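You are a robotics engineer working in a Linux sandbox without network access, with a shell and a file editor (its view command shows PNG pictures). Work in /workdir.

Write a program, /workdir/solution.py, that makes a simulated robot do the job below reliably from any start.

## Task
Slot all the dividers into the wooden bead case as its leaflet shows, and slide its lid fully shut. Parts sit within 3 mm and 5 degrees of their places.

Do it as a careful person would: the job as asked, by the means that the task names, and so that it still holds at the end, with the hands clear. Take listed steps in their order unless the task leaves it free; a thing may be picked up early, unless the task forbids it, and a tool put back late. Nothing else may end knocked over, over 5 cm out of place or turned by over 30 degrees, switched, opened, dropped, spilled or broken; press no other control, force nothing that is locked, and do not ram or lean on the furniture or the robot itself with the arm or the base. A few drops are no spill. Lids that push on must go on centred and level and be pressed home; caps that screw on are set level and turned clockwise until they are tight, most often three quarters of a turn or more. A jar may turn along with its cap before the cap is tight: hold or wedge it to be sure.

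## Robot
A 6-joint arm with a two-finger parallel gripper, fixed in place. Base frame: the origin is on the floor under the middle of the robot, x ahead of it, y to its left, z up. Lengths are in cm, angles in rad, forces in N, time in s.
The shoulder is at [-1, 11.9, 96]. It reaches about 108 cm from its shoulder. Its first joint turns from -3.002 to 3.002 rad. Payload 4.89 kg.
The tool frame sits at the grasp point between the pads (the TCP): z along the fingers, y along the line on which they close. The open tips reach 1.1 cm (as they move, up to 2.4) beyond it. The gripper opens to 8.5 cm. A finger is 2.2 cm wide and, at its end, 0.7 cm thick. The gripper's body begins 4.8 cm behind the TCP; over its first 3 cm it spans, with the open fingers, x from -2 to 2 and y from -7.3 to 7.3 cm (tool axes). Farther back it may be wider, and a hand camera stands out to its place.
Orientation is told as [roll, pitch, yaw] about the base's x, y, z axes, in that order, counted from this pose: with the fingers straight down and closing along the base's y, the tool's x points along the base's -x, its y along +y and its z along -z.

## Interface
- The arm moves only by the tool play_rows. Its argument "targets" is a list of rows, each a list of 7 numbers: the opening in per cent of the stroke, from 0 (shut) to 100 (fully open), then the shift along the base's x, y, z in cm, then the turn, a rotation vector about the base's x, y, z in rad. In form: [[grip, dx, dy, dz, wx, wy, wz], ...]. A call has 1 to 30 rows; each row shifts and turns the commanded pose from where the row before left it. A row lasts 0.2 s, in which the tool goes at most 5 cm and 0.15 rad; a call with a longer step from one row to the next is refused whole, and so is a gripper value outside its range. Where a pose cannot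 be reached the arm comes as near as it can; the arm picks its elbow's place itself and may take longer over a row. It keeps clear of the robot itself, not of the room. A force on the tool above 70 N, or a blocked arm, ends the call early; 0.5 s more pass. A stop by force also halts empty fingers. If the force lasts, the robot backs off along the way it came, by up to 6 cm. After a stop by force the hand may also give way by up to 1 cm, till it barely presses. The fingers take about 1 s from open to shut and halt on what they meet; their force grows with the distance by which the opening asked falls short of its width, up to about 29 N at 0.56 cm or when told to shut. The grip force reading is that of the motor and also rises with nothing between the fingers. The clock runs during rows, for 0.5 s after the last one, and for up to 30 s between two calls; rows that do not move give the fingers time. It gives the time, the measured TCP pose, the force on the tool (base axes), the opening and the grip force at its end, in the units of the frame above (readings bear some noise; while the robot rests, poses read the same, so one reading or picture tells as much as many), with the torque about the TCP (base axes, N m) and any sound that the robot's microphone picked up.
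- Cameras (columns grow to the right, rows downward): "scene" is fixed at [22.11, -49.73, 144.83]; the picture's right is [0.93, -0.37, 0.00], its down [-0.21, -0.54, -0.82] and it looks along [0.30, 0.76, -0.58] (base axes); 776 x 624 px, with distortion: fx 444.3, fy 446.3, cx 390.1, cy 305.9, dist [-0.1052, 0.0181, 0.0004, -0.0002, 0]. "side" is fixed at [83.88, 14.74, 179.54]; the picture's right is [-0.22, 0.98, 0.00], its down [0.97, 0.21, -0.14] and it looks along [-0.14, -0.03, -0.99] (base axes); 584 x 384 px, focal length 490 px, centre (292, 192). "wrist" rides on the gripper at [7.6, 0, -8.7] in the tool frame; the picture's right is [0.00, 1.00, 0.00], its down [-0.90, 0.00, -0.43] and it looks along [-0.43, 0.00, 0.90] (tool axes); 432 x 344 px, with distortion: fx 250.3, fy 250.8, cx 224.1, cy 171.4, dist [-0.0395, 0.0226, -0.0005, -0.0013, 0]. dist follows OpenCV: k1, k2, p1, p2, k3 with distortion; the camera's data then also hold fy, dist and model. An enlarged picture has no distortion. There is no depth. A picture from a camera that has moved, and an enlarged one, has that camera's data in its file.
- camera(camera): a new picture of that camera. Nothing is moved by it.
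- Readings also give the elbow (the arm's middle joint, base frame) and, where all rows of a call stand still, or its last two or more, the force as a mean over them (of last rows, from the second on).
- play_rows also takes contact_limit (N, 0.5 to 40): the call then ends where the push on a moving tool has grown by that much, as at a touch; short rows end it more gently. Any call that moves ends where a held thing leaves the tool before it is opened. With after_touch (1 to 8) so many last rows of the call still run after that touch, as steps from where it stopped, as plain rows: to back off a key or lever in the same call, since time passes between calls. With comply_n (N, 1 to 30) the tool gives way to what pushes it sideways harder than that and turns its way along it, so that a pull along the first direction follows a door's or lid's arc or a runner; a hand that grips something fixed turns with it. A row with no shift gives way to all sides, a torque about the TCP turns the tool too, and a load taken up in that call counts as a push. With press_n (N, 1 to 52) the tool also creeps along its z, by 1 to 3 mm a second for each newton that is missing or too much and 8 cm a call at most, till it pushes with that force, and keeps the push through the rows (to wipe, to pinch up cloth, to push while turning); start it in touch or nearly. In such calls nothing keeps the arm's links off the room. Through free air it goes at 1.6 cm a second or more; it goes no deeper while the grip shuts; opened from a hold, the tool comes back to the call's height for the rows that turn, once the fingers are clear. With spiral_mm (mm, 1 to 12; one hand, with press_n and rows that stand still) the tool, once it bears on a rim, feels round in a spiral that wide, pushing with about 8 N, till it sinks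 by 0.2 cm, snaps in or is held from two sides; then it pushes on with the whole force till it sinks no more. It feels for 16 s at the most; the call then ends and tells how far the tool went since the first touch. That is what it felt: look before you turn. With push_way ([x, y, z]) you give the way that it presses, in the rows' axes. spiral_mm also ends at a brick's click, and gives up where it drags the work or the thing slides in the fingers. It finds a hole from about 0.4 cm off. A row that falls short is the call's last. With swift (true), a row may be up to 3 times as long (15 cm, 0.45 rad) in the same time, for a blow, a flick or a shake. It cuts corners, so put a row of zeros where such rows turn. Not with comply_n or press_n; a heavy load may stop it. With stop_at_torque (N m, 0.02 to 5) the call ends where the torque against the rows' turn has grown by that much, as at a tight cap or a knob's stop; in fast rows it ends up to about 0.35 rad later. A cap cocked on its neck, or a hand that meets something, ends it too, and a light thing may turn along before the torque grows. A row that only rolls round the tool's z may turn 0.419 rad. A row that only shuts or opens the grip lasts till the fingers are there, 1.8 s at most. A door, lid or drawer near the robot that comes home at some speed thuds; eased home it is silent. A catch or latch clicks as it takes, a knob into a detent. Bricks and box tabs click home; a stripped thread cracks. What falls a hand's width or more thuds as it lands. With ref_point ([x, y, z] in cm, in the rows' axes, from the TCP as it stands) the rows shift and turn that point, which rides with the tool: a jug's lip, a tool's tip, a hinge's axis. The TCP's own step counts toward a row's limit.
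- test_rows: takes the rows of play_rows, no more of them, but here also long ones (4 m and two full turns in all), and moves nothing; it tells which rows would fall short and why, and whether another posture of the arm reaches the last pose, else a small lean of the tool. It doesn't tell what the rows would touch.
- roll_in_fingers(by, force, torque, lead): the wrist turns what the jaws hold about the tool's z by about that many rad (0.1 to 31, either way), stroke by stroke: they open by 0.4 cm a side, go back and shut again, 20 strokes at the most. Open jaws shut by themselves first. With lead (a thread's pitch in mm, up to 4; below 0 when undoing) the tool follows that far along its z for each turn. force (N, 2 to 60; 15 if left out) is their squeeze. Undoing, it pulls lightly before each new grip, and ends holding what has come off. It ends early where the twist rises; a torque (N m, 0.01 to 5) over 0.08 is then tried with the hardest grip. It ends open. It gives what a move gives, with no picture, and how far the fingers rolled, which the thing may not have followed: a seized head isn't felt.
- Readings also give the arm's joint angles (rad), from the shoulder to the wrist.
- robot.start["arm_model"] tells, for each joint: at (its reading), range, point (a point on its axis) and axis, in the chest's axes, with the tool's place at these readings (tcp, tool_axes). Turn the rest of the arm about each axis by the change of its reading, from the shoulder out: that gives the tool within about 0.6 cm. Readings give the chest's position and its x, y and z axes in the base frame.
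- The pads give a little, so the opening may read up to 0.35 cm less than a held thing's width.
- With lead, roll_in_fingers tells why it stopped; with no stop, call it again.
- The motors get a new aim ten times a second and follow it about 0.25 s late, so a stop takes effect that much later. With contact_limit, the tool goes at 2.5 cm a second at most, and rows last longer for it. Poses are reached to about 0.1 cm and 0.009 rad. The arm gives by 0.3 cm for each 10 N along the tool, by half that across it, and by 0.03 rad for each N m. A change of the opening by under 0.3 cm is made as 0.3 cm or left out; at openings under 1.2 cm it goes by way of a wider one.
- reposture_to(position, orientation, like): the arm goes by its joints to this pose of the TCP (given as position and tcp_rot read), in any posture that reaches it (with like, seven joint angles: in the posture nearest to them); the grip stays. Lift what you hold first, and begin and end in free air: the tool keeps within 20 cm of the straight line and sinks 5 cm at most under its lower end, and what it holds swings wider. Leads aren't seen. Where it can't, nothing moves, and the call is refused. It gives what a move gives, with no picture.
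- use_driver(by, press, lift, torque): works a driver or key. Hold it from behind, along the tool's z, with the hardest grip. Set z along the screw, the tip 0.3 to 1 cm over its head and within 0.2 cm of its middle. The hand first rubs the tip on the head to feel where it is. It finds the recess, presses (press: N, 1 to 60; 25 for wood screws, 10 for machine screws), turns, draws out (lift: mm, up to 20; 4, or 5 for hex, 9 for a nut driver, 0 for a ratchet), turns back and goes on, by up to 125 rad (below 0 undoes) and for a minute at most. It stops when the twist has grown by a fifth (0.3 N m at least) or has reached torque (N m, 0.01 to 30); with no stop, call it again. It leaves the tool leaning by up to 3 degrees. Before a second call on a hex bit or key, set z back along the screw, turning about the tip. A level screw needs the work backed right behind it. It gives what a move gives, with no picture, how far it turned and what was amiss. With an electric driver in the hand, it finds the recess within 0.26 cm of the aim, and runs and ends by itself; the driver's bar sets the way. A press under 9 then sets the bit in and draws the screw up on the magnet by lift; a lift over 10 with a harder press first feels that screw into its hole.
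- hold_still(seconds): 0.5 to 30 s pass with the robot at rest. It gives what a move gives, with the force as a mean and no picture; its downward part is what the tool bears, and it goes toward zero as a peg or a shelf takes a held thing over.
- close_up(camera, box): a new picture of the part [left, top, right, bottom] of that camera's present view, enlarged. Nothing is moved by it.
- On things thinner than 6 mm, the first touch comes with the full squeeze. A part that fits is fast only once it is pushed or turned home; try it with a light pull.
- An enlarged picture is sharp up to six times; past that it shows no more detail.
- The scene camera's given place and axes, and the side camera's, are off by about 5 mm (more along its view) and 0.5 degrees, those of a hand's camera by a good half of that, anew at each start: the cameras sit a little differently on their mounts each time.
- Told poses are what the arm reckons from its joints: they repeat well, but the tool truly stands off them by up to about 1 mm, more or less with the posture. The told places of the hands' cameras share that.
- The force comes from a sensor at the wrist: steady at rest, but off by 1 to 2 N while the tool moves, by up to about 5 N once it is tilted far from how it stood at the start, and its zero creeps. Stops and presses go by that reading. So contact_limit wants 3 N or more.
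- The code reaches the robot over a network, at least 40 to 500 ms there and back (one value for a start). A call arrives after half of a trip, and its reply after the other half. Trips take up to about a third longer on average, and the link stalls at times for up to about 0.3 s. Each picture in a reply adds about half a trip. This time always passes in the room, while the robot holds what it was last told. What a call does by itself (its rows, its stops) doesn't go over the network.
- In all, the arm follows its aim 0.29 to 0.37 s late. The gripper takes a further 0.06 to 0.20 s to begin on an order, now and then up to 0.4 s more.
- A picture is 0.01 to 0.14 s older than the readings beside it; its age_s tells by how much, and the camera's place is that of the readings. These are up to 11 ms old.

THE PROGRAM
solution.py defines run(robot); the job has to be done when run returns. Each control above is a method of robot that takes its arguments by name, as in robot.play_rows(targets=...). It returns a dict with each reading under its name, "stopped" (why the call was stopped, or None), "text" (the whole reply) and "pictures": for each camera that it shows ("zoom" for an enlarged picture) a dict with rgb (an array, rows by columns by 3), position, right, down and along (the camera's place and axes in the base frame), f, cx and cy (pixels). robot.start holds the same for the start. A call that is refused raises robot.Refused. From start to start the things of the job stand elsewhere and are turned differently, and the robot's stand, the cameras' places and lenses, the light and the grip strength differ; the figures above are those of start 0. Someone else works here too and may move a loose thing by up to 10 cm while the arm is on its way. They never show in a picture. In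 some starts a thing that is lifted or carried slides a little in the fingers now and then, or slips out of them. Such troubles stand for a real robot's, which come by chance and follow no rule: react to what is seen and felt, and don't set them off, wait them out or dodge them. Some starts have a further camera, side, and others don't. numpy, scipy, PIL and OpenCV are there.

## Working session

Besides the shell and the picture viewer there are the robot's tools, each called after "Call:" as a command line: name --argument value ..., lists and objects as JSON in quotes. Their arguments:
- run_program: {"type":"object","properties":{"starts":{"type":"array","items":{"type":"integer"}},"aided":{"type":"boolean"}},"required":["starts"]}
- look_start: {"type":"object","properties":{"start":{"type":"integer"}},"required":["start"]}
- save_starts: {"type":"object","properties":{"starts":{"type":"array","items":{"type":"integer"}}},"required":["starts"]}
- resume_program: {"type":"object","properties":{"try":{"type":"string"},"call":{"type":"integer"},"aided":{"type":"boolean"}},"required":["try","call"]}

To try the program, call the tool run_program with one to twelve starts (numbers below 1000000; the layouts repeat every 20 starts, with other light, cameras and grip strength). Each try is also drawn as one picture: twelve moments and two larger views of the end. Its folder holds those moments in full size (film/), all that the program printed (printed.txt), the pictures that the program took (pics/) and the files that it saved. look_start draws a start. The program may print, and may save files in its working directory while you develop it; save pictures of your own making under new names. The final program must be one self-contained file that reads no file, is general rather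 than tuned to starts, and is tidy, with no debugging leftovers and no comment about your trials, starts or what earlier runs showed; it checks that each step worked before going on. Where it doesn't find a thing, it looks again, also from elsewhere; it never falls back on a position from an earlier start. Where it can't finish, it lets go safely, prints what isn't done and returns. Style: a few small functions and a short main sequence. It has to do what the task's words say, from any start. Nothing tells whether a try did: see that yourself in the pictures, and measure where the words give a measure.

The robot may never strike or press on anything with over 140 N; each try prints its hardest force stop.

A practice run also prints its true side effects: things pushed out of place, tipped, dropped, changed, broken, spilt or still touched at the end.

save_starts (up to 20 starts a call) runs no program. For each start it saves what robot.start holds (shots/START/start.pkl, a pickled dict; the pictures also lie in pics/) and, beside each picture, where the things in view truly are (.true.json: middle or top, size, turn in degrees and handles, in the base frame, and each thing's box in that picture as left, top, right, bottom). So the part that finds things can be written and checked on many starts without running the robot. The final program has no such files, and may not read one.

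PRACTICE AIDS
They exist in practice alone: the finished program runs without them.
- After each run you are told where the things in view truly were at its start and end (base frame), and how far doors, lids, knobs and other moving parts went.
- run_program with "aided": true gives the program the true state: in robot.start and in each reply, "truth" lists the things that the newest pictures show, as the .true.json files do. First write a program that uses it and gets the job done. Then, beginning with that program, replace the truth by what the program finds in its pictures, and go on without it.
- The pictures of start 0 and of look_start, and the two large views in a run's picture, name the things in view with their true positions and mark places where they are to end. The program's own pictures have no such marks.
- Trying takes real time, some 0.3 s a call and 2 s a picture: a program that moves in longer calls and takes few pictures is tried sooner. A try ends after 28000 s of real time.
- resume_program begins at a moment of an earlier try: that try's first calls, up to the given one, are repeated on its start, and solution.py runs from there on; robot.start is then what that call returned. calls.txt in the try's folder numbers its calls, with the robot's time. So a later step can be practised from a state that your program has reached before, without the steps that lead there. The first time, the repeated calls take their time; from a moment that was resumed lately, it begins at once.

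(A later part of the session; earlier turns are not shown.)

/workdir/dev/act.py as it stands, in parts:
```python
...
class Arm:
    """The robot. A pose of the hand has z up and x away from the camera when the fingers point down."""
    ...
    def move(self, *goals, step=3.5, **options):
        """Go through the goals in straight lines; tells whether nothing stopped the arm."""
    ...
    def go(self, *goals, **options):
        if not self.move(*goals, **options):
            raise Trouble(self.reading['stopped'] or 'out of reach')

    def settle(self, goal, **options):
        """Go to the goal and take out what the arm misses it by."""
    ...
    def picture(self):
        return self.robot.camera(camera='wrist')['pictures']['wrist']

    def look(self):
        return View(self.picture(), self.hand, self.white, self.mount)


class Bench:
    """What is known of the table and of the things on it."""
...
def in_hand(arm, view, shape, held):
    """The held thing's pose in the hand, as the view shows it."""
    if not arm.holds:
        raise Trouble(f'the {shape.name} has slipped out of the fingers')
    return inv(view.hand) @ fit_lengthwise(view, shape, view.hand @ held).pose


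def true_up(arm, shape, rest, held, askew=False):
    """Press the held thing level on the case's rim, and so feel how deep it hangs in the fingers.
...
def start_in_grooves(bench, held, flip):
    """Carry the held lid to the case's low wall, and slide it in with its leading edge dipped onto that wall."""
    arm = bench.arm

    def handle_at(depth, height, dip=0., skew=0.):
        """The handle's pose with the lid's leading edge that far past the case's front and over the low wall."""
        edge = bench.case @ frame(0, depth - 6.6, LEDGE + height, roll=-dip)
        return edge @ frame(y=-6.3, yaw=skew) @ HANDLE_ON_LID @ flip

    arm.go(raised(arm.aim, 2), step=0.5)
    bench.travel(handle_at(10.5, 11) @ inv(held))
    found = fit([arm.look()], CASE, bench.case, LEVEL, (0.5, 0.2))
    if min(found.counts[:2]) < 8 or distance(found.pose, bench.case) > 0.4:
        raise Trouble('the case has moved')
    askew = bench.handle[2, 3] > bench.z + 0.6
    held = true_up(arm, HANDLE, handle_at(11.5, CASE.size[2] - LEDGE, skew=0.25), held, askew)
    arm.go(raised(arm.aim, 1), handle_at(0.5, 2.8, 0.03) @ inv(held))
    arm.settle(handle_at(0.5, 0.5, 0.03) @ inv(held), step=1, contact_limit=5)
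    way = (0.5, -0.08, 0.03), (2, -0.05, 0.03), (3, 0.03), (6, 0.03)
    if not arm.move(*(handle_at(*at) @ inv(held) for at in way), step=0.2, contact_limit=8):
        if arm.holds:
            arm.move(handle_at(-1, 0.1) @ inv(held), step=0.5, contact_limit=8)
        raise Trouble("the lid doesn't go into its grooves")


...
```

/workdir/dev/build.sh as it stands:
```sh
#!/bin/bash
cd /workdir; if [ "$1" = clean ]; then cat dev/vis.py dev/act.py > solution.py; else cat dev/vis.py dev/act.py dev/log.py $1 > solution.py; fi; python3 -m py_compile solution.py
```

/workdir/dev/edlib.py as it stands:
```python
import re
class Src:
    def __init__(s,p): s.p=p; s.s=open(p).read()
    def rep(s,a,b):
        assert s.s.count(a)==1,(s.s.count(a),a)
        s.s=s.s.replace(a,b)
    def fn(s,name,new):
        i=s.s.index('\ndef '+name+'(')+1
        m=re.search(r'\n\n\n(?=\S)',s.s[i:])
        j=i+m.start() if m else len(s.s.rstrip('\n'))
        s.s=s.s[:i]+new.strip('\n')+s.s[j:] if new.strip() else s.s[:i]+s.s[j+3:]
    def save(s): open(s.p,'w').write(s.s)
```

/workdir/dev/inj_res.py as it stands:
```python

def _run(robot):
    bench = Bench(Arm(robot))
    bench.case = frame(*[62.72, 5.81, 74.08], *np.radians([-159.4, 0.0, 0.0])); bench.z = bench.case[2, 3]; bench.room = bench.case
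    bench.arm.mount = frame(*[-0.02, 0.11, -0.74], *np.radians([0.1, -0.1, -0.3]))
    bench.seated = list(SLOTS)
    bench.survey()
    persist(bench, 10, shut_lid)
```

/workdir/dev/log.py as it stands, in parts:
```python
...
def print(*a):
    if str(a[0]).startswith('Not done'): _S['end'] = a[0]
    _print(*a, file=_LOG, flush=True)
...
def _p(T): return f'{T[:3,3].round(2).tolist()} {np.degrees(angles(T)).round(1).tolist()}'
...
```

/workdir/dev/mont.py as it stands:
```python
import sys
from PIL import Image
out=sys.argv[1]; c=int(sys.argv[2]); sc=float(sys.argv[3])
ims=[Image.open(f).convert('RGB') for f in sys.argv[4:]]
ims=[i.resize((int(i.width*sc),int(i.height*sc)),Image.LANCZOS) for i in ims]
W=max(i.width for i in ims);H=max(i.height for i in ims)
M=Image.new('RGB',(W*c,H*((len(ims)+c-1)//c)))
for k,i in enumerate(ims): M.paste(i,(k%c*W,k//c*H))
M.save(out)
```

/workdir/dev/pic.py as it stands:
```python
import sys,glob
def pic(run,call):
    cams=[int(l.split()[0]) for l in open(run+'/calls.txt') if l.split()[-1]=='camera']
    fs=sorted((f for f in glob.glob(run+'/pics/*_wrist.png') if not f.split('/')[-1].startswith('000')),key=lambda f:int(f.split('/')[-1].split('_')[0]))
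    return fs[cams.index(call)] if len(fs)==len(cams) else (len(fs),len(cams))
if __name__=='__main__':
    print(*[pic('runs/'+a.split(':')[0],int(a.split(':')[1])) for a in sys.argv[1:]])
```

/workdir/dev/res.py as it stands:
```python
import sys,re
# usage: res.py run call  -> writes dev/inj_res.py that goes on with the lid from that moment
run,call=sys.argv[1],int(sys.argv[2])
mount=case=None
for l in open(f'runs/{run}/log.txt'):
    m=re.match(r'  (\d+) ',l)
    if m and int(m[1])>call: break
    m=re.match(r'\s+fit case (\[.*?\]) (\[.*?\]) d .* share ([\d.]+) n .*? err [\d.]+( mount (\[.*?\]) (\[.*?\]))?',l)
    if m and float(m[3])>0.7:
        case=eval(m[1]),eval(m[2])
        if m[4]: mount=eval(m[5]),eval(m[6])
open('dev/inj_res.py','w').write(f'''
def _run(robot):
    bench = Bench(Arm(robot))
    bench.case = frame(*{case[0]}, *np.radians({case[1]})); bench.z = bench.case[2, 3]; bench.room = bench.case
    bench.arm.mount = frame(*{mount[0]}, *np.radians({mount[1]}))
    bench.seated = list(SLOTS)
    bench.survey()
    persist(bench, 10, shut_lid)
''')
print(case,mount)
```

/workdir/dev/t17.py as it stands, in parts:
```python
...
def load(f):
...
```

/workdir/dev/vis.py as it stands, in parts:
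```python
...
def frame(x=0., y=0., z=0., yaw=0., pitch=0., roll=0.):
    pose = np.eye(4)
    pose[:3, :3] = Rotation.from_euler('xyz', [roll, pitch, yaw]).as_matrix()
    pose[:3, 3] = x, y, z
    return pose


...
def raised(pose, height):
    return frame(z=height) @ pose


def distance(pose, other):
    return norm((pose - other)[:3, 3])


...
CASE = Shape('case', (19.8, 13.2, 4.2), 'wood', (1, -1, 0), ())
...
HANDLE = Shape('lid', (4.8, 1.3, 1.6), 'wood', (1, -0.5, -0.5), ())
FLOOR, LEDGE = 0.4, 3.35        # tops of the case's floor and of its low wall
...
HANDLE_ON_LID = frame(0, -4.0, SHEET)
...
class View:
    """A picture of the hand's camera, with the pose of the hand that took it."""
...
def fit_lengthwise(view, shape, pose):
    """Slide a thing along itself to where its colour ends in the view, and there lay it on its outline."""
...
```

```bash
cd /workdir && sed -n 150,212p runs/031_start253/log.txt | grep -v "search\|fit case" | cut -c1-190; python3 dev/mont.py /tmp/m.png 3 1 runs/031_start253/pics/000_scene.png $(python3 dev/pic.py 031_start253:116)
```

```text
  92 t235.3 n1 [54.54, -5.87, 76.41] [0.004, -0.002, -0.21] F [-0.3, 0.0, 0.9] gap 4.0 
  93 t237.0 n4 [54.53, -5.87, 80.39] [0.004, -0.002, -0.21] F [-0.1, 0.2, 0.3] gap 4.0 
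! TROUBLE in pick_up the long divider isn't held upright
  94 t238.7 n5 [54.55, -5.89, 84.56] [0.004, -0.002, -0.21] F [-0.3, 0.3, 0.6] gap 4.0 
> fill_slot long divider
> pick_up long divider
> find_loose long divider
  95 t240.5 n5 [54.48, -5.87, 99.09] [-0.002, -0.001, 0.002] F [-0.1, 0.4, 0.6] gap 4.0 
  96 camera  CASE [60.1, 9.3] 99.0 0
  97 t244.2 n4 [55.2, -16.38, 95.04] [-0.002, 0.005, -0.208] F [-0.1, 0.4, 1.0] gap 4.0 
  98 camera  CASE [60.1, 9.3] 99.0 0
  99 t247.0 n9 [59.41, 3.15, 95.08] [-0.003, 0.005, -0.206] F [-0.1, -0.4, 0.7] gap 4.0 
  100 camera  CASE [60.1, 9.3] 99.0 0
  101 t248.6 n3 [57.29, -6.6, 95.08] [0.0, 0.003, -0.208] F [-0.2, 0.4, 0.8] gap 4.0 
  102 camera  CASE [60.1, 9.3] 99.0 0
LOCATE 2 long divider [57.44, -6.52, 74.25] [-12.1, -0.3, 87.2] TRUE ([57.5, -6.4, 74.1], -12.0, 90)
  103 t253.2 n5 [57.42, -6.51, 81.1] [-0.002, 0.005, -0.206] F [0.0, 0.3, 1.2] gap 3.69 
  104 t259.4 n30 [57.4, -6.53, 76.31] [-0.002, 0.005, -0.208] F [-0.1, 0.8, 1.5] gap 3.72 stopped in row 28: the force on the tool changed b
  105 t260.7 n1 [57.41, -6.5, 76.41] [0.0, 0.003, -0.206] F [0.0, 1.7, 3.5] gap 2.79 
  106 t262.5 n5 [57.37, -6.5, 78.31] [-0.002, 0.005, -0.208] F [-0.3, 0.2, 0.6] gap 2.79 
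NOTCH long divider (0.5, 1) 0.0
NOTCH long divider (-0.5, -1) 0.59
> stand_up long divider
  107 t270.7 n30 [69.98, -16.47, 100.08] [1.381, -0.002, -1.826] F [-0.1, -1.5, 2.3] gap 0.0 stopped in row 30: the held thing left the tool; t heard: thud
! TROUBLE in stand_up stopped in row 30: the held thing left the tool; the commanded pose is now the measured one
  108 t274.3 n14 [69.96, -16.46, 100.05] [0.0, -0.002, -1.825] F [0.1, 0.7, 0.9] gap 0.0 
> fill_slot long divider
> pick_up long divider
> find_loose long divider
  109 t279.4 n21 [70.01, -16.44, 99.06] [0.004, 0.002, 0.004] F [-0.3, 0.5, 1.2] gap 0.0 
  110 camera  CASE [60.1, 9.3] 99.0 0
  111 t285.9 n18 [65.02, -24.05, 95.0] [-0.002, -0.002, -1.327] F [-0.4, 0.5, 1.0] gap 0.0 
  112 camera  CASE [60.1, 9.3] 99.0 0
  113 t287.5 n3 [73.82, -19.2, 95.01] [-0.003, -0.003, -1.327] F [-0.3, 0.6, 1.1] gap 0.0 
  114 camera  CASE [60.1, 9.3] 99.0 0
  115 t288.7 n1 [74.7, -21.68, 95.0] [-0.002, 0.0, -1.327] F [-0.3, 0.5, 1.2] gap 0.0 
  116 camera  CASE [60.1, 9.3] 99.0 0
LOCATE 3 long divider [74.62, -19.82, 74.45] [-76.6, -0.9, 82.8] TRUE ([74.6, -19.5, 74.1], -77.0, 90)
  117 t293.3 n5 [74.61, -19.83, 81.08] [-0.002, 0.0, -1.335] F [-0.4, 0.7, 1.2] gap 3.81 
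  118 t299.3 n30 [74.6, -19.82, 76.35] [-0.002, -0.002, -1.335] F [-0.6, 0.0, 1.2] gap 3.81 stopped in row 26: the force on the tool changed b
  119 t300.6 n1 [74.62, -19.82, 76.42] [0.0, -0.002, -1.335] F [0.3, 0.5, 2.5] gap 2.79 
  120 t302.4 n5 [74.6, -19.83, 78.36] [-0.002, 0.0, -1.335] F [-0.2, 0.6, 0.9] gap 2.79 
NOTCH long divider (0.5, 1) 0.0
NOTCH long divider (-0.5, -1) 0.61
> stand_up long divider
  121 t309.2 n24 [70.02, -16.44, 100.07] [1.752, 0.006, -1.824] F [-0.8, -2.1, 2.8] gap 2.79 
  122 t310.4 n1 [70.03, -16.45, 100.07] [1.752, 0.006, -1.824] F [-0.8, -2.0, 3.0] gap 3.25 
  123 t311.9 n1 [70.03, -16.45, 100.07] [1.752, 0.006, -1.824] F [-0.9, -2.0, 2.9] gap 0.28 
  124 t315.5 n14 [69.97, -16.53, 100.06] [-0.002, -0.004, -1.825] F [-0.2, 0.7, 1.2] gap 0.28 
< pick_up [-0.0, 0.0, -1.9] [0.0, 0.0, 0.0]
> slot_in long divider
  125 t320.2 n19 [61.88, 10.91, 84.47] [0.004, 0.0, -1.426] F [-0.2, 0.1, 1.5] gap 0.28 
MOVED case leaflet [1.1, 0.0, 0.0, 0.6, 0.0] since 116
  126 camera  CASE [60.1, 9.3] 99.0 0 HELD long divider [-0.28, 0.06, -0.57] yaw -82.0 tilt 0
> true_up long divider
  127 t322.8 n7 [59.51, 4.51, 82.8] [0.002, 0.0, -0.634] F [-0.1, 0.6, 1.5] gap 0.28 
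```

```bash
cd /workdir && cat > dev/inj_x.py <<'E'
def _run(robot):
    bench = Bench(Arm(robot)); arm = bench.arm; arm.opening = 0
    bench.case = frame(61.75, 9.08, 74.08, np.radians(-158.4)); held = frame(-0.03, 0.01, -2.7, 0, np.radians(0.2)); flip = frame(yaw=np.pi)
    def handle_at(depth, height, dip=0., skew=0.):
        edge = bench.case @ frame(0, depth - 6.6, LEDGE + height, roll=-dip)
        return edge @ frame(y=-6.3, yaw=skew) @ HANDLE_ON_LID @ flip
    arm.aim = handle_at(0.5, 0.5, 0.03) @ inv(held)
    print(_p(arm.aim), _p(arm.hand))
    arm.picture()
    for at in (0.5, -0.08, 0.03), (1.2, -0.065, 0.03), (2, -0.05, 0.03), (3, 0.03), (4, 0.03), (5, 0.03), (6, 0.03), (7.5, 0.03), (9, 0.03):
        arm.move(handle_at(*at) @ inv(held), step=0.2, contact_limit=8); print(at); arm.picture()
        print([(t['centre'], t['yaw'], t['tilt']) for t in robot.truth if 'lid' in t['name']])
E
dev/build.sh dev/inj_x.py; grep -n "fit case" runs/029_start235/log.txt | awk -F: '$1>690 && $1<722' | cut -c1-150
```

```text
702:    fit case [61.75, 9.09, 74.08] [-158.4, 0.0, 0.0] d [0.0, -0.01, 0.0] [0.0, 0.0, 0.0] share 1.00 n [87, 61, 0] err 0.017
```

Call:
resume_program --try "029_start235" --call 455 --aided true

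```text
start 235: the program ran to its end; ended at 990 s after 19 calls; force stops 0; side effects: bc lid is still touched; picture: runs/032_start235/film.png
truly, at the start (base frame, cm): wooden bead case middle [61.7, 9.2, 76.1], turned -158.0 degrees; long divider middle [71.4, 34.2, 76.0], turned -91.0 degrees; long divider middle [80.4, 34.1, 76.0], turned -91.0 degrees; short divider middle [65.4, 34.3, 76.0], turned -91.0 degrees; short divider middle [68.4, 34.3, 76.0], turned -91.0 degrees; short divider middle [74.4, 34.2, 76.0], turned -91.0 degrees; short divider middle [77.4, 34.1, 76.0], turned -91.0 degrees; short divider middle [83.4, 34.1, 76.0], turned -91.0 degrees; sliding lid middle [62.8, -12.1, 74.9], turned 12.0 degrees; pink melon bead middle [60.1, -41.0, 75.8], turned -90.0 degrees; gold spacer bead middle [65.3, -41.0, 75.4], turned -90.0 degrees; sample stand middle [77.1, -30.5, 82.3], turned -70.0 degrees; case leaflet middle [83.0, 1.0, 88.9], turned -83.0 degrees; pin board middle [67.9, -41.0, 74.7], turned -90.0 degrees; purple round bead middle [70.5, -41.0, 75.7], turned -90.0 degrees
truly, at the end (base frame, cm): wooden bead case middle [63.7, 3.9, 76.1], turned -159.0 degrees; long divider middle [64.4, 2.1, 75.8], turned 21.0 degrees; long divider middle [63.0, 5.7, 75.8], turned 21.0 degrees; short divider middle [69.2, 6.0, 75.8], turned -69.0 degrees; short divider middle [58.3, 1.8, 75.8], turned -69.0 degrees; short divider middle [66.5, 4.9, 75.8], turned 111.0 degrees; short divider middle [61.1, 2.8, 75.8], turned -69.0 degrees; short divider middle [63.7, 3.9, 75.8], turned -69.0 degrees; sliding lid middle [60.2, 12.9, 78.1], turned -159.0 degrees; divider rack middle [73.6, 34.5, 74.8], turned -93.0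 degrees; case leaflet middle [83.0, 1.0, 88.9], turned -83.0 degrees
FINISHED
0 troubles
```

```bash
cd /workdir && cut -c1-200 runs/032_start235/log.txt; python3 dev/mont.py /tmp/m.png 3 1 $(ls runs/032_start235/pics/*wrist.png | sort -V | tail -10 | sed -n '1p;2p;4p;5p;7p;10p')
```

```text
[55.77, 24.24, 81.24] [21.6, -0.2, 1.7] [55.76, 24.23, 81.22] [21.6, 0.0, 1.4]
  1 camera  CASE [61.8, 9.2] -158.0 0 HELD sliding lid [-0.09, -3.93, -2.42] yaw -159.0 tilt 2
  2 t970.7 n3 [55.77, 24.22, 80.71] [0.021, 0.003, 0.377] F [-0.2, 1.1, 2.9] gap 1.4 
(0.5, -0.08, 0.03)
  3 camera  CASE [61.8, 9.2] -158.0 0 HELD sliding lid [-0.09, -3.91, -2.33] yaw -158.0 tilt 1
[([57.1, 20.6, 78.3], -158.0, 1)]
  4 t972.6 n4 [55.92, 23.61, 80.69] [0.025, 0.004, 0.375] F [-1.3, 1.3, 1.7] gap 1.4 
(1.2, -0.065, 0.03)
  5 camera  CASE [61.8, 9.2] -158.0 0 HELD sliding lid [-0.03, -3.92, -2.29] yaw -159.0 tilt 1
[([57.3, 20.0, 78.3], -159.0, 1)]
  6 t974.8 n5 [56.25, 22.87, 80.68] [0.028, 0.003, 0.375] F [-1.7, 2.3, 0.4] gap 1.44 
(2, -0.05, 0.03)
  7 camera  CASE [62.0, 8.7] -158.0 0 HELD sliding lid [-0.04, -3.88, -2.27] yaw -159.0 tilt 1
[([57.6, 19.3, 78.3], -159.0, 1)]
  8 t976.9 n5 [56.61, 22.02, 80.39] [0.0, 0.002, 0.374] F [-1.0, 0.7, 1.1] gap 1.4 
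(3, 0.03)
  9 camera  CASE [62.3, 7.8] -158.0 0 HELD sliding lid [-0.06, -3.97, -2.29] yaw -159.0 tilt 2
[([58.0, 18.3, 78.1], -159.0, 2)]
  10 t979.2 n6 [56.99, 21.11, 80.37] [0.0, 0.0, 0.374] F [-0.7, 1.0, 0.6] gap 1.44 
(4, 0.03)
  11 camera  CASE [62.6, 6.9] -158.0 0 HELD sliding lid [-0.14, -3.93, -2.27] yaw -159.0 tilt 2
[([58.3, 17.4, 78.1], -159.0, 2)]
  12 t981.4 n5 [57.35, 20.18, 80.44] [0.002, -0.002, 0.374] F [-1.7, 1.2, 0.4] gap 1.4 
(5, 0.03)
  13 camera  CASE [62.7, 6.4] -159.0 0 HELD sliding lid [-0.09, -3.92, -2.33] yaw -159.0 tilt 2
[([58.7, 16.5, 78.1], -159.0, 2)]
  14 t983.7 n6 [57.65, 19.27, 80.42] [0.0, -0.002, 0.375] F [-0.6, 2.4, 2.4] gap 1.4 
(6, 0.03)
  15 camera  CASE [62.7, 6.2] -159.0 0 HELD sliding lid [-0.09, -3.91, -2.32] yaw -159.0 tilt 2
[([59.0, 15.6, 78.1], -159.0, 2)]
  16 t986.4 n8 [58.25, 17.91, 80.46] [0.0, -0.005, 0.375] F [-1.0, 2.8, 3.7] gap 1.4 
(7.5, 0.03)
  17 camera  CASE [63.2, 5.1] -159.0 0 HELD sliding lid [-0.08, -3.85, -2.36] yaw -159.0 tilt 2
[([59.6, 14.3, 78.1], -159.0, 2)]
  18 t989.1 n8 [58.85, 16.54, 80.49] [0.0, -0.009, 0.375] F [-2.8, 2.5, 4.3] gap 1.4 
(9, 0.03)
  19 camera  CASE [63.7, 3.9] -159.0 0 HELD sliding lid [-0.1, -3.88, -2.39] yaw -159.0 tilt 2
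[([60.2, 12.9, 78.1], -159.0, 2)]
FINISHED
```

View /tmp/m.png

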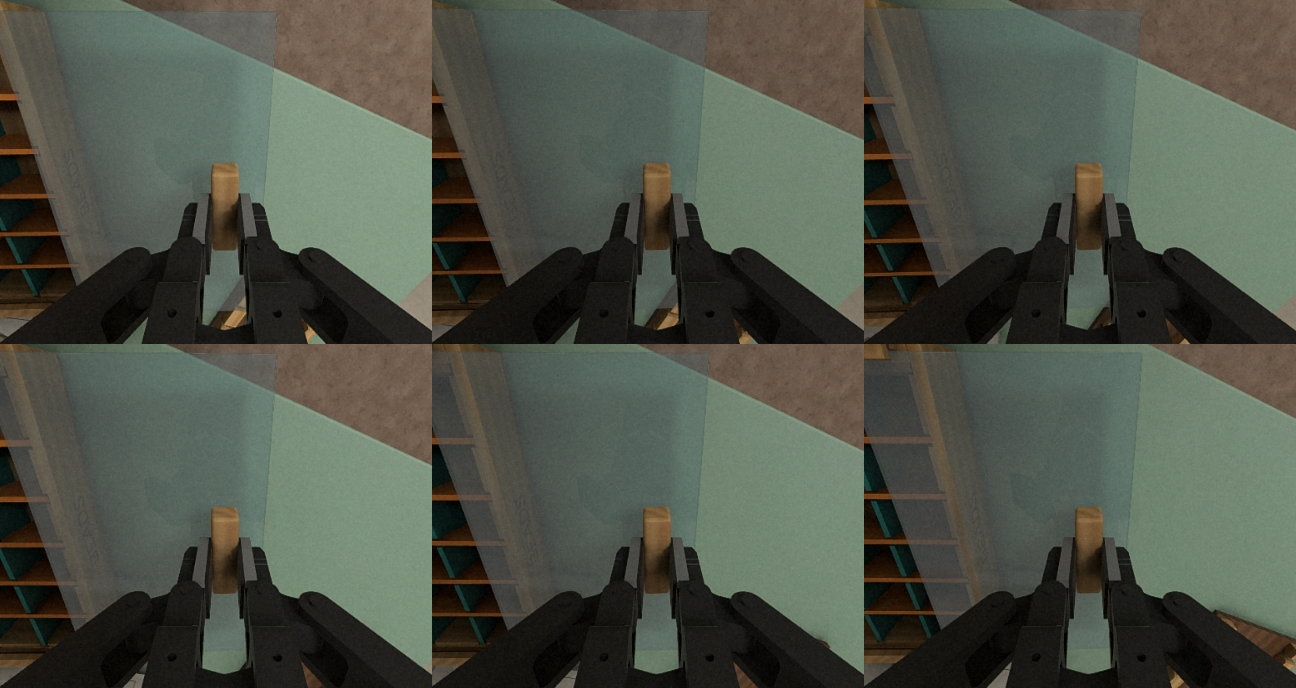

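```bash
cd /workdir && cat > /tmp/e.py <<'E'
import sys; sys.path.insert(0,'dev')
from edlib import Src
s=Src('dev/act.py')
s.rep('''    held = true_up(arm, HANDLE, handle_at(11.5, CASE.size[2] - LEDGE, skew=0.25), held, askew)
    arm.go(raised(arm.aim, 1), handle_at(0.5, 2.8, 0.03) @ inv(held))
    arm.settle(handle_at(0.5, 0.5, 0.03) @ inv(held), step=1, contact_limit=5)
''','''    for left in reversed(range(3)):
        held = true_up(arm, HANDLE, handle_at(11.5, CASE.size[2] - LEDGE, skew=0.25), held, askew)
        arm.go(raised(arm.aim, 1), handle_at(0.5, 2.8, 0.03) @ inv(held))
        arm.settle(handle_at(0.5, 0.5, 0.03) @ inv(held), step=1, contact_limit=5)
        has_slid = distance(in_hand(arm, arm.look(), HANDLE, held), held) > 0.08
        if not (has_slid and left):
            break
        arm.go(raised(arm.aim, 3))
''')
s.save()
E
python3 /tmp/e.py; grep -n "^> enter_lid" -B8 runs/029_start235/log.txt | grep -E "^[0-9]+-  [0-9]+ " | head -3; grep -n "^> shut_lid" -B3 runs/029_start235/log.txt | cut -c1-100;  python3 dev/res.py 029_start235 410 && dev/build.sh dev/inj_res.py
```

```text
712-  432 t921.4 n3 [65.49, -15.77, 94.97] [0.005, 0.0, 0.209] F [-0.7, -0.1, -0.2] gap 0.0 
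713-  433 camera  CASE [61.8, 9.2] -158.0 0
800-  484 camera  CASE [63.6, 3.4] -159.0 0
658-  399 camera  CASE [61.8, 9.2] -158.0 0
659-    search [(0.86, [73.6, 34.0], 88), (0.86, [73.6, 34.2], 88), (0.86, [73.6, 34.5], 88)]
660-< sight_empty_rack [73.57, 33.96, 74.08] [88.0, 0.0, 0.0]
661:> shut_lid
--
823-  497 t1051.4 n4 [61.28, 9.49, 84.54] [-0.003, 0.0, 0.358] F [-0.6, 0.0, -0.7] gap 2.59 
824-! TROUBLE in enter_lid the case has moved
825-  498 t1052.4 n1 [61.28, 9.5, 84.52] [-0.003, 0.0, 0.358] F [-0.7, -0.1, -0.9] gap 2.59 
826:> shut_lid
--
862-  519 t1094.3 n4 [61.11, 9.47, 84.61] [0.0, -0.002, 0.353] F [-1.0, 0.2, -0.9] gap 2.59 
863-! TROUBLE in enter_lid the case has moved
864-  520 t1095.3 n1 [61.12, 9.47, 84.63] [0.0, -0.002, 0.353] F [-0.8, 0.3, -1.0] gap 2.59 
865:> shut_lid
--
878-    search [(1.27, [73.1, 35.8], 176), (1.27, [72.6, 32.8], 176), (0.34, [62.1, 53.3], 4)]
879-! TROUBLE in find_case the case is not in sight
880-  527 t1109.1 n1 [63.62, 36.81, 108.07] [-0.002, 0.002, 0.002] F [-0.1, 0.2, -0.6] gap 2.59 
881:> shut_lid
--
894-    search [(1.27, [72.6, 35.8], 176), (0.34, [62.1, 53.3], 4), (0.34, [62.6, 53.3], 4)]
895-! TROUBLE in find_case the case is not in sight
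896-  534 t1120.5 n1 [63.64, 36.8, 108.08] [0.002, 0.0, -0.007] F [-0.3, 0.8, -1.0] gap 2.59 
897:> shut_lid
--
937-  557 t1163.1 n4 [61.24, 9.39, 84.81] [-0.002, 0.005, 0.348] F [-0.6, 0.1, -1.1] gap 2.59 
938-! TROUBLE in enter_lid the case has moved
939-  558 t1164.1 n1 [61.23, 9.37, 84.81] [0.002, -0.004, 0.348] F [-0.7, 0.0, -0.9] gap 2.59 
940:> shut_lid
--
976-  579 t1206.3 n4 [61.18, 9.23, 84.68] [0.007, 0.0, 0.344] F [-0.2, 0.7, -0.6] gap 2.59 
977-! TROUBLE in enter_lid the case has moved
978-  580 t1207.3 n1 [61.18, 9.23, 84.68] [0.0, -0.003, 0.344] F [-1.1, 0.4, -0.6] gap 2.59 
979:> shut_lid
--
1019-  603 t1252.4 n5 [61.19, 9.26, 84.98] [-0.003, 0.0, 0.333] F [-1.2, -0.1, -1.1] gap 2.59 
1020-! TROUBLE in enter_lid the case has moved
1021-  604 t1253.4 n1 [61.2, 9.26, 84.97] [-0.003, 0.0, 0.333] F [-0.9, -0.1, -0.9] gap 2.59 
1022:> shut_lid
--
1036-    search [(1.28, [72.9, 35.7], 176), (1.26, [72.4, 32.7], 176), (0.35, [63.4, 6.7], 16)]
1037-! TROUBLE in find_case the case is not in sight
1038-  611 t1266.5 n1 [63.37, 36.69, 108.09] [0.003, 0.004, 0.003] F [-0.3, 0.4, -0.3] gap 2.59 
1039:> shut_lid
--
1052-    search [(1.27, [72.9, 35.7], 176), (1.26, [72.4, 32.7], 176), (0.34, [61.9, 53.2], 4)]
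1053-! TROUBLE in find_case the case is not in sight
1054-  618 t1277.7 n1 [63.39, 36.75, 108.13] [-0.003, -0.002, -0.004] F [-0.5, 0.4, -0.1] gap 2.59 
1055:> shut_lid
([61.76, 9.08, 74.08], [-158.4, 0.0, 0.0]) ([-0.02, 0.11, -0.74], [0.1, -0.1, -0.3])
```

Call:
resume_program --try "029_start235" --call 399 --aided true

```text
start 235: the program ran to its end; ended at 1026 s after 94 calls; force stops 0; side effects: none; picture: runs/033_start235/film.png
truly, at the start (base frame, cm): wooden bead case middle [61.7, 9.2, 76.1], turned -158.0 degrees; long divider middle [71.4, 34.2, 76.0], turned -91.0 degrees; long divider middle [80.4, 34.1, 76.0], turned -91.0 degrees; short divider middle [65.4, 34.3, 76.0], turned -91.0 degrees; short divider middle [68.4, 34.3, 76.0], turned -91.0 degrees; short divider middle [74.4, 34.2, 76.0], turned -91.0 degrees; short divider middle [77.4, 34.1, 76.0], turned -91.0 degrees; short divider middle [83.4, 34.1, 76.0], turned -91.0 degrees; sliding lid middle [62.8, -12.1, 74.9], turned 12.0 degrees; pink melon bead middle [60.1, -41.0, 75.8], turned -90.0 degrees; gold spacer bead middle [65.3, -41.0, 75.4], turned -90.0 degrees; sample stand middle [77.1, -30.5, 82.3], turned -70.0 degrees; case leaflet middle [83.0, 1.0, 88.9], turned -83.0 degrees; pin board middle [67.9, -41.0, 74.7], turned -90.0 degrees; purple round bead middle [70.5, -41.0, 75.7], turned -90.0 degrees
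truly, at the end (base frame, cm): wooden bead case middle [61.9, 8.7, 76.1], turned -157.0 degrees; long divider middle [62.6, 7.0, 75.8], turned 23.0 degrees; long divider middle [61.2, 10.5, 75.8], turned 23.0 degrees; short divider middle [67.3, 10.9, 75.8], turned -67.0 degrees; short divider middle [56.5, 6.5, 75.8], turned -67.0 degrees; short divider middle [64.6, 9.8, 75.8], turned 113.0 degrees; short divider middle [59.2, 7.6, 75.8], turned -67.0 degrees; short divider middle [61.9, 8.7, 75.8], turned -67.0 degrees; sliding lid middle [61.8, 9.0, 78.2], turned -157.0 degrees; case leaflet middle [83.0, 1.0, 88.9], turned -83.0 degrees; divider rack middle [73.6, 34.5, 74.8], turned -93.0 degrees
FINISHED
0 troubles
```

```bash
cd /workdir && awk '/^> take_handle/{f=1} f{print} /^> find_case/{if(f)exit}' runs/033_start235/log.txt | cut -c1-190; grep ^HANDLE runs/033_start235/log.txt
cat > /tmp/t.py <<'E'
import json,glob
exec(open('dev/vis.py').read())
from PIL import Image
import pickle
d=pickle.load(open('runs/029_start235/stray09.pkl','rb')); mount=d['views'][0]['mount']
def view(f,hand):
    j=json.load(open(f[:-4]+'.json')); j['rgb']=np.array(Image.open(f).convert('RGB')).astype(float)
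    return View(j,hand,white,mount)
import sys; sys.path.insert(0,'dev'); from pic import pic
f=pic('runs/029_start235',433); white=100*np.array(Image.open(f).convert('RGB')).reshape(-1,3).mean(0)/d['views'][2]['rgb'].reshape(-1,3).mean(0)
held=frame(-0.03, 0.01, -2.7)
for f,hand in ((pic('runs/029_start235',450),frame(58.92, 13.67, 81.28,0.632,-0.004,0.009)),(sorted(glob.glob('runs/032_start235/pics/*wrist.png'),key=lambda f:int(f.split('/')[-1].split('_')[0]))[-10],frame(55.77,24.2,81.22,0.377,0,0.025))):
    v=view(f,hand); r=fit_lengthwise(v,HANDLE,hand@held); print(f,(inv(hand)@r.pose)[:3,3].round(3),r.share,r.counts)
E
python3 /tmp/t.py
```

```text
> take_handle
  25 t915.5 n30 [61.06, 9.23, 84.48] [0.002, 0.004, -2.056] F [-0.6, -0.1, -0.3] gap 2.88 
  26 t919.9 n18 [63.67, -15.92, 79.5] [0.002, -0.002, -2.935] F [-0.8, 0.2, 0.1] gap 2.88 
  27 t921.9 n6 [63.6, -15.87, 76.94] [0.002, -0.002, -2.935] F [-0.7, 0.0, 0.5] gap 2.88 
  28 t923.5 n1 [63.6, -15.87, 76.96] [0.003, -0.002, -2.935] F [-0.5, -0.2, 0.2] gap 1.4 
< take_handle [0.09, 0.0, -2.58] [0.0, 0.0, 0.0]
  29 t925.3 n5 [63.58, -15.86, 78.96] [0.003, -0.002, -2.935] F [-0.8, -0.1, -1.9] gap 1.4 
  30 t932.1 n30 [61.04, 9.28, 84.53] [0.005, 0.0, -0.513] F [0.1, -0.1, -0.9] gap 1.4 
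  31 t935.1 n11 [59.37, 15.19, 91.21] [-0.002, 0.0, 0.384] F [-0.6, 0.0, -1.5] gap 1.4 
  32 camera  CASE [61.8, 9.2] -158.0 0 HELD sliding lid [0.11, -3.8, -2.42] yaw -158.0 tilt 0
    fit case [61.73, 9.08, 74.08] [-158.4, 0.0, 0.0] d [0.04, -0.0, 0.0] [-0.0, 0.0, 0.0] share 0.90 n [78, 64, 0] err 0.143
> true_up lid
  33 t936.9 n3 [58.86, 13.81, 83.67] [0.004, 0.004, 0.635] F [-0.4, 0.2, -0.7] gap 1.4 
  34 t939.3 n12 [58.91, 13.74, 81.63] [-0.004, 0.0, 0.633] F [-0.4, 0.3, 0.5] gap 1.4 stopped in row 8: the force on the tool changed by
  35 camera  CASE [61.8, 9.2] -158.0 0 HELD sliding lid [0.07, -3.94, -2.45] yaw -144.0 tilt 0
    fit lid [59.03, 13.84, 78.58] [36.2, -0.0, -0.2] d [0.01, 0.01, 0.0] [-0.0, 0.0, -0.0] share 0.94 n [0, 6, 11] err 0.341
  36 t940.8 n1 [58.86, 13.82, 81.63] [-0.004, 0.0, 0.633] F [-0.6, 0.1, 0.0] gap 2.32 
  37 t941.8 n1 [58.98, 13.83, 81.22] [0.005, 0.002, 0.634] F [-1.0, 0.2, 0.1] gap 2.32 
  38 t943.2 n1 [58.97, 13.85, 81.23] [0.005, 0.002, 0.634] F [-1.6, 0.3, 1.4] gap 1.4 
  39 t944.2 n1 [58.77, 13.65, 83.83] [0.007, 0.0, 0.625] F [-0.3, 0.3, -0.9] gap 1.4 
  40 t946.9 n12 [58.8, 13.66, 81.22] [0.007, 0.002, 0.625] F [-1.4, 0.3, 2.0] gap 1.4 stopped in row 10: the force on the tool changed b
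  41 camera  CASE [61.8, 9.2] -158.0 0 HELD sliding lid [-0.06, -3.86, -2.09] yaw -144.0 tilt 0
    fit lid [58.77, 13.68, 78.58] [35.8, -0.0, 0.4] d [-0.01, 0.02, 0.0] [0.0, 0.0, -0.0] share 1.00 n [0, 6, 12] err 0.270
  42 t948.4 n2 [58.77, 13.66, 82.21] [0.007, 0.002, 0.625] F [-0.8, 0.0, -1.7] gap 1.4 
< true_up [-0.01, 0.02, -2.64] [0.0, -0.1, -0.0]
  43 t950.2 n5 [55.79, 24.19, 83.44] [0.03, 0.002, 0.377] F [-1.4, -0.3, -0.7] gap 1.44 
  44 t951.9 n3 [55.85, 24.19, 81.21] [0.023, 0.007, 0.377] F [-0.8, 0.9, 2.0] gap 1.4 
  45 t952.9 n1 [55.77, 24.21, 81.17] [0.023, 0.007, 0.381] F [0.0, -0.3, 1.7] gap 1.4 
  46 t953.9 n1 [55.77, 24.2, 81.24] [0.03, 0.007, 0.381] F [-0.4, 0.1, 1.1] gap 1.4 
  47 camera  CASE [61.8, 9.2] -158.0 0 HELD sliding lid [0.01, -3.95, -2.42] yaw -158.0 tilt 2
    fit lid [55.62, 24.24, 78.6] [21.8, 0.3, 1.7] d [-0.05, -0.0, 0.0] [0.0, 0.0, 0.0] share 1.00 n [0, 6, 12] err 0.062
  48 t955.2 n1 [55.68, 24.21, 84.12] [0.037, 0.001, 0.38] F [-1.4, 0.0, -1.2] gap 1.4 
> true_up lid
  49 t956.9 n4 [58.93, 13.5, 83.81] [0.0, 0.004, 0.625] F [-1.0, 0.2, -0.7] gap 1.4 
  50 t959.0 n12 [58.98, 13.57, 82.12] [0.0, 0.007, 0.625] F [-0.1, 0.9, 2.2] gap 1.4 stopped in row 7: the force on the tool changed by
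  51 camera  CASE [61.8, 9.2] -158.0 0 HELD sliding lid [-0.03, -3.87, -3.02] yaw -144.0 tilt 0
    fit lid [58.97, 13.59, 78.58] [35.8, -0.0, 0.0] d [0.02, 0.0, 0.0] [0.0, 0.0, 0.0] share 0.91 n [4, 4, 12] err 0.335
  52 t960.6 n1 [58.98, 13.56, 82.13] [0.002, -0.002, 0.625] F [-0.9, 0.3, -0.1] gap 2.32 
  53 t961.8 n2 [58.96, 13.56, 81.25] [0.002, 0.0, 0.625] F [-0.2, 0.0, 0.4] gap 2.32 
  54 t963.2 n1 [58.95, 13.55, 81.28] [0.002, -0.01, 0.625] F [-0.7, -0.2, 0.3] gap 1.4 
  55 t964.2 n1 [58.83, 13.65, 83.91] [0.002, -0.005, 0.632] F [-0.8, -0.2, -1.3] gap 1.4 
  56 t966.9 n12 [58.94, 13.66, 81.29] [-0.002, -0.009, 0.634] F [-0.8, 0.0, 1.3] gap 1.4 stopped in row 10: the force on the tool changed b
  57 camera  CASE [61.8, 9.2] -158.0 0 HELD sliding lid [-0.07, -3.88, -2.1] yaw -144.0 tilt 0
    fit lid [58.98, 13.71, 78.58] [36.3, -0.0, -0.1] d [0.03, 0.02, -0.0] [-0.0, 0.0, 0.0] share 0.83 n [0, 6, 9] err 0.326
  58 t968.4 n2 [58.85, 13.6, 82.24] [-0.002, -0.009, 0.634] F [-0.6, 0.1, -1.1] gap 1.4 
< true_up [0.04, 0.02, -2.71] [-0.0, 0.5, -0.0]
  59 t970.3 n5 [55.58, 24.22, 83.49] [0.03, -0.004, 0.378] F [-1.1, -0.4, -1.0] gap 1.4 
  60 t972.1 n3 [55.67, 24.16, 81.13] [0.031, -0.004, 0.37] F [-0.9, -0.1, -1.2] gap 1.4 
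  61 t973.1 n1 [55.68, 24.18, 81.23] [0.032, -0.003, 0.377] F [-0.4, 0.1, -0.9] gap 1.4 
  62 t974.1 n1 [55.67, 24.18, 81.22] [0.032, -0.003, 0.379] F [-0.5, 0.1, -0.7] gap 1.4 
  63 t975.1 n1 [55.66, 24.18, 81.2] [0.028, -0.016, 0.379] F [-0.5, 0.5, -1.0] gap 1.4 
  64 t976.1 n1 [55.71, 24.25, 81.27] [0.028, -0.014, 0.379] F [-0.8, 0.8, -1.1] gap 1.4 
  65 camera  CASE [61.8, 9.2] -158.0 0 HELD sliding lid [-0.05, -3.87, -2.16] yaw -158.0 tilt 2
    fit lid [55.71, 24.34, 78.56] [21.7, -0.3, 1.6] d [-0.04, -0.01, 0.0] [0.0, 0.0, -0.0] share 1.00 n [0, 6, 12] err 0.104
  66 t983.2 n30 [57.47, 19.75, 80.4] [0.002, -0.005, 0.375] F [-1.0, 1.0, -0.3] gap 1.4 
  67 t984.6 n3 [57.66, 19.27, 80.43] [0.002, -0.005, 0.375] F [-1.1, 1.4, -0.4] gap 1.4 
  68 t986.0 n1 [57.66, 19.23, 80.34] [0.002, -0.005, 0.375] F [-1.0, 0.2, -0.1] gap 2.32 
  69 t987.8 n5 [57.61, 19.27, 84.34] [0.002, -0.005, 0.375] F [-0.9, 0.6, -0.6] gap 2.32 
> find_case
HANDLE [7.62, 24.11, 0.3] [170.1, 0.0, 0.0]
HANDLE [-0.18, -11.14, 3.55] [-1.3, 0.8, 2.4]
HANDLE [-0.02, -4.29, 3.6] [0.3, 0.2, 0.9]
runs/029_start235/pics/500_wrist.png [-0.028  0.009 -2.7  ] 0.9444444444444444 [ 0.  6. 11.]
runs/032_start235/pics/507_wrist.png [-0.15   0.009 -2.7  ] 1.0 [ 2.  6. 12.]
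```

```bash
cd /workdir && cp dev/act.py dev/act_v8.py && cp dev/vis.py dev/vis_v8.py && cat >> dev/log.py <<'E'
_ih = in_hand
def in_hand(arm, view, shape, held):
    r = _ih(arm, view, shape, held)
    if shape is HANDLE: print('INHAND', (r - held)[:3, 3].round(3).tolist())
    return r
E
dev/build.sh
```

```text
(no output)
```

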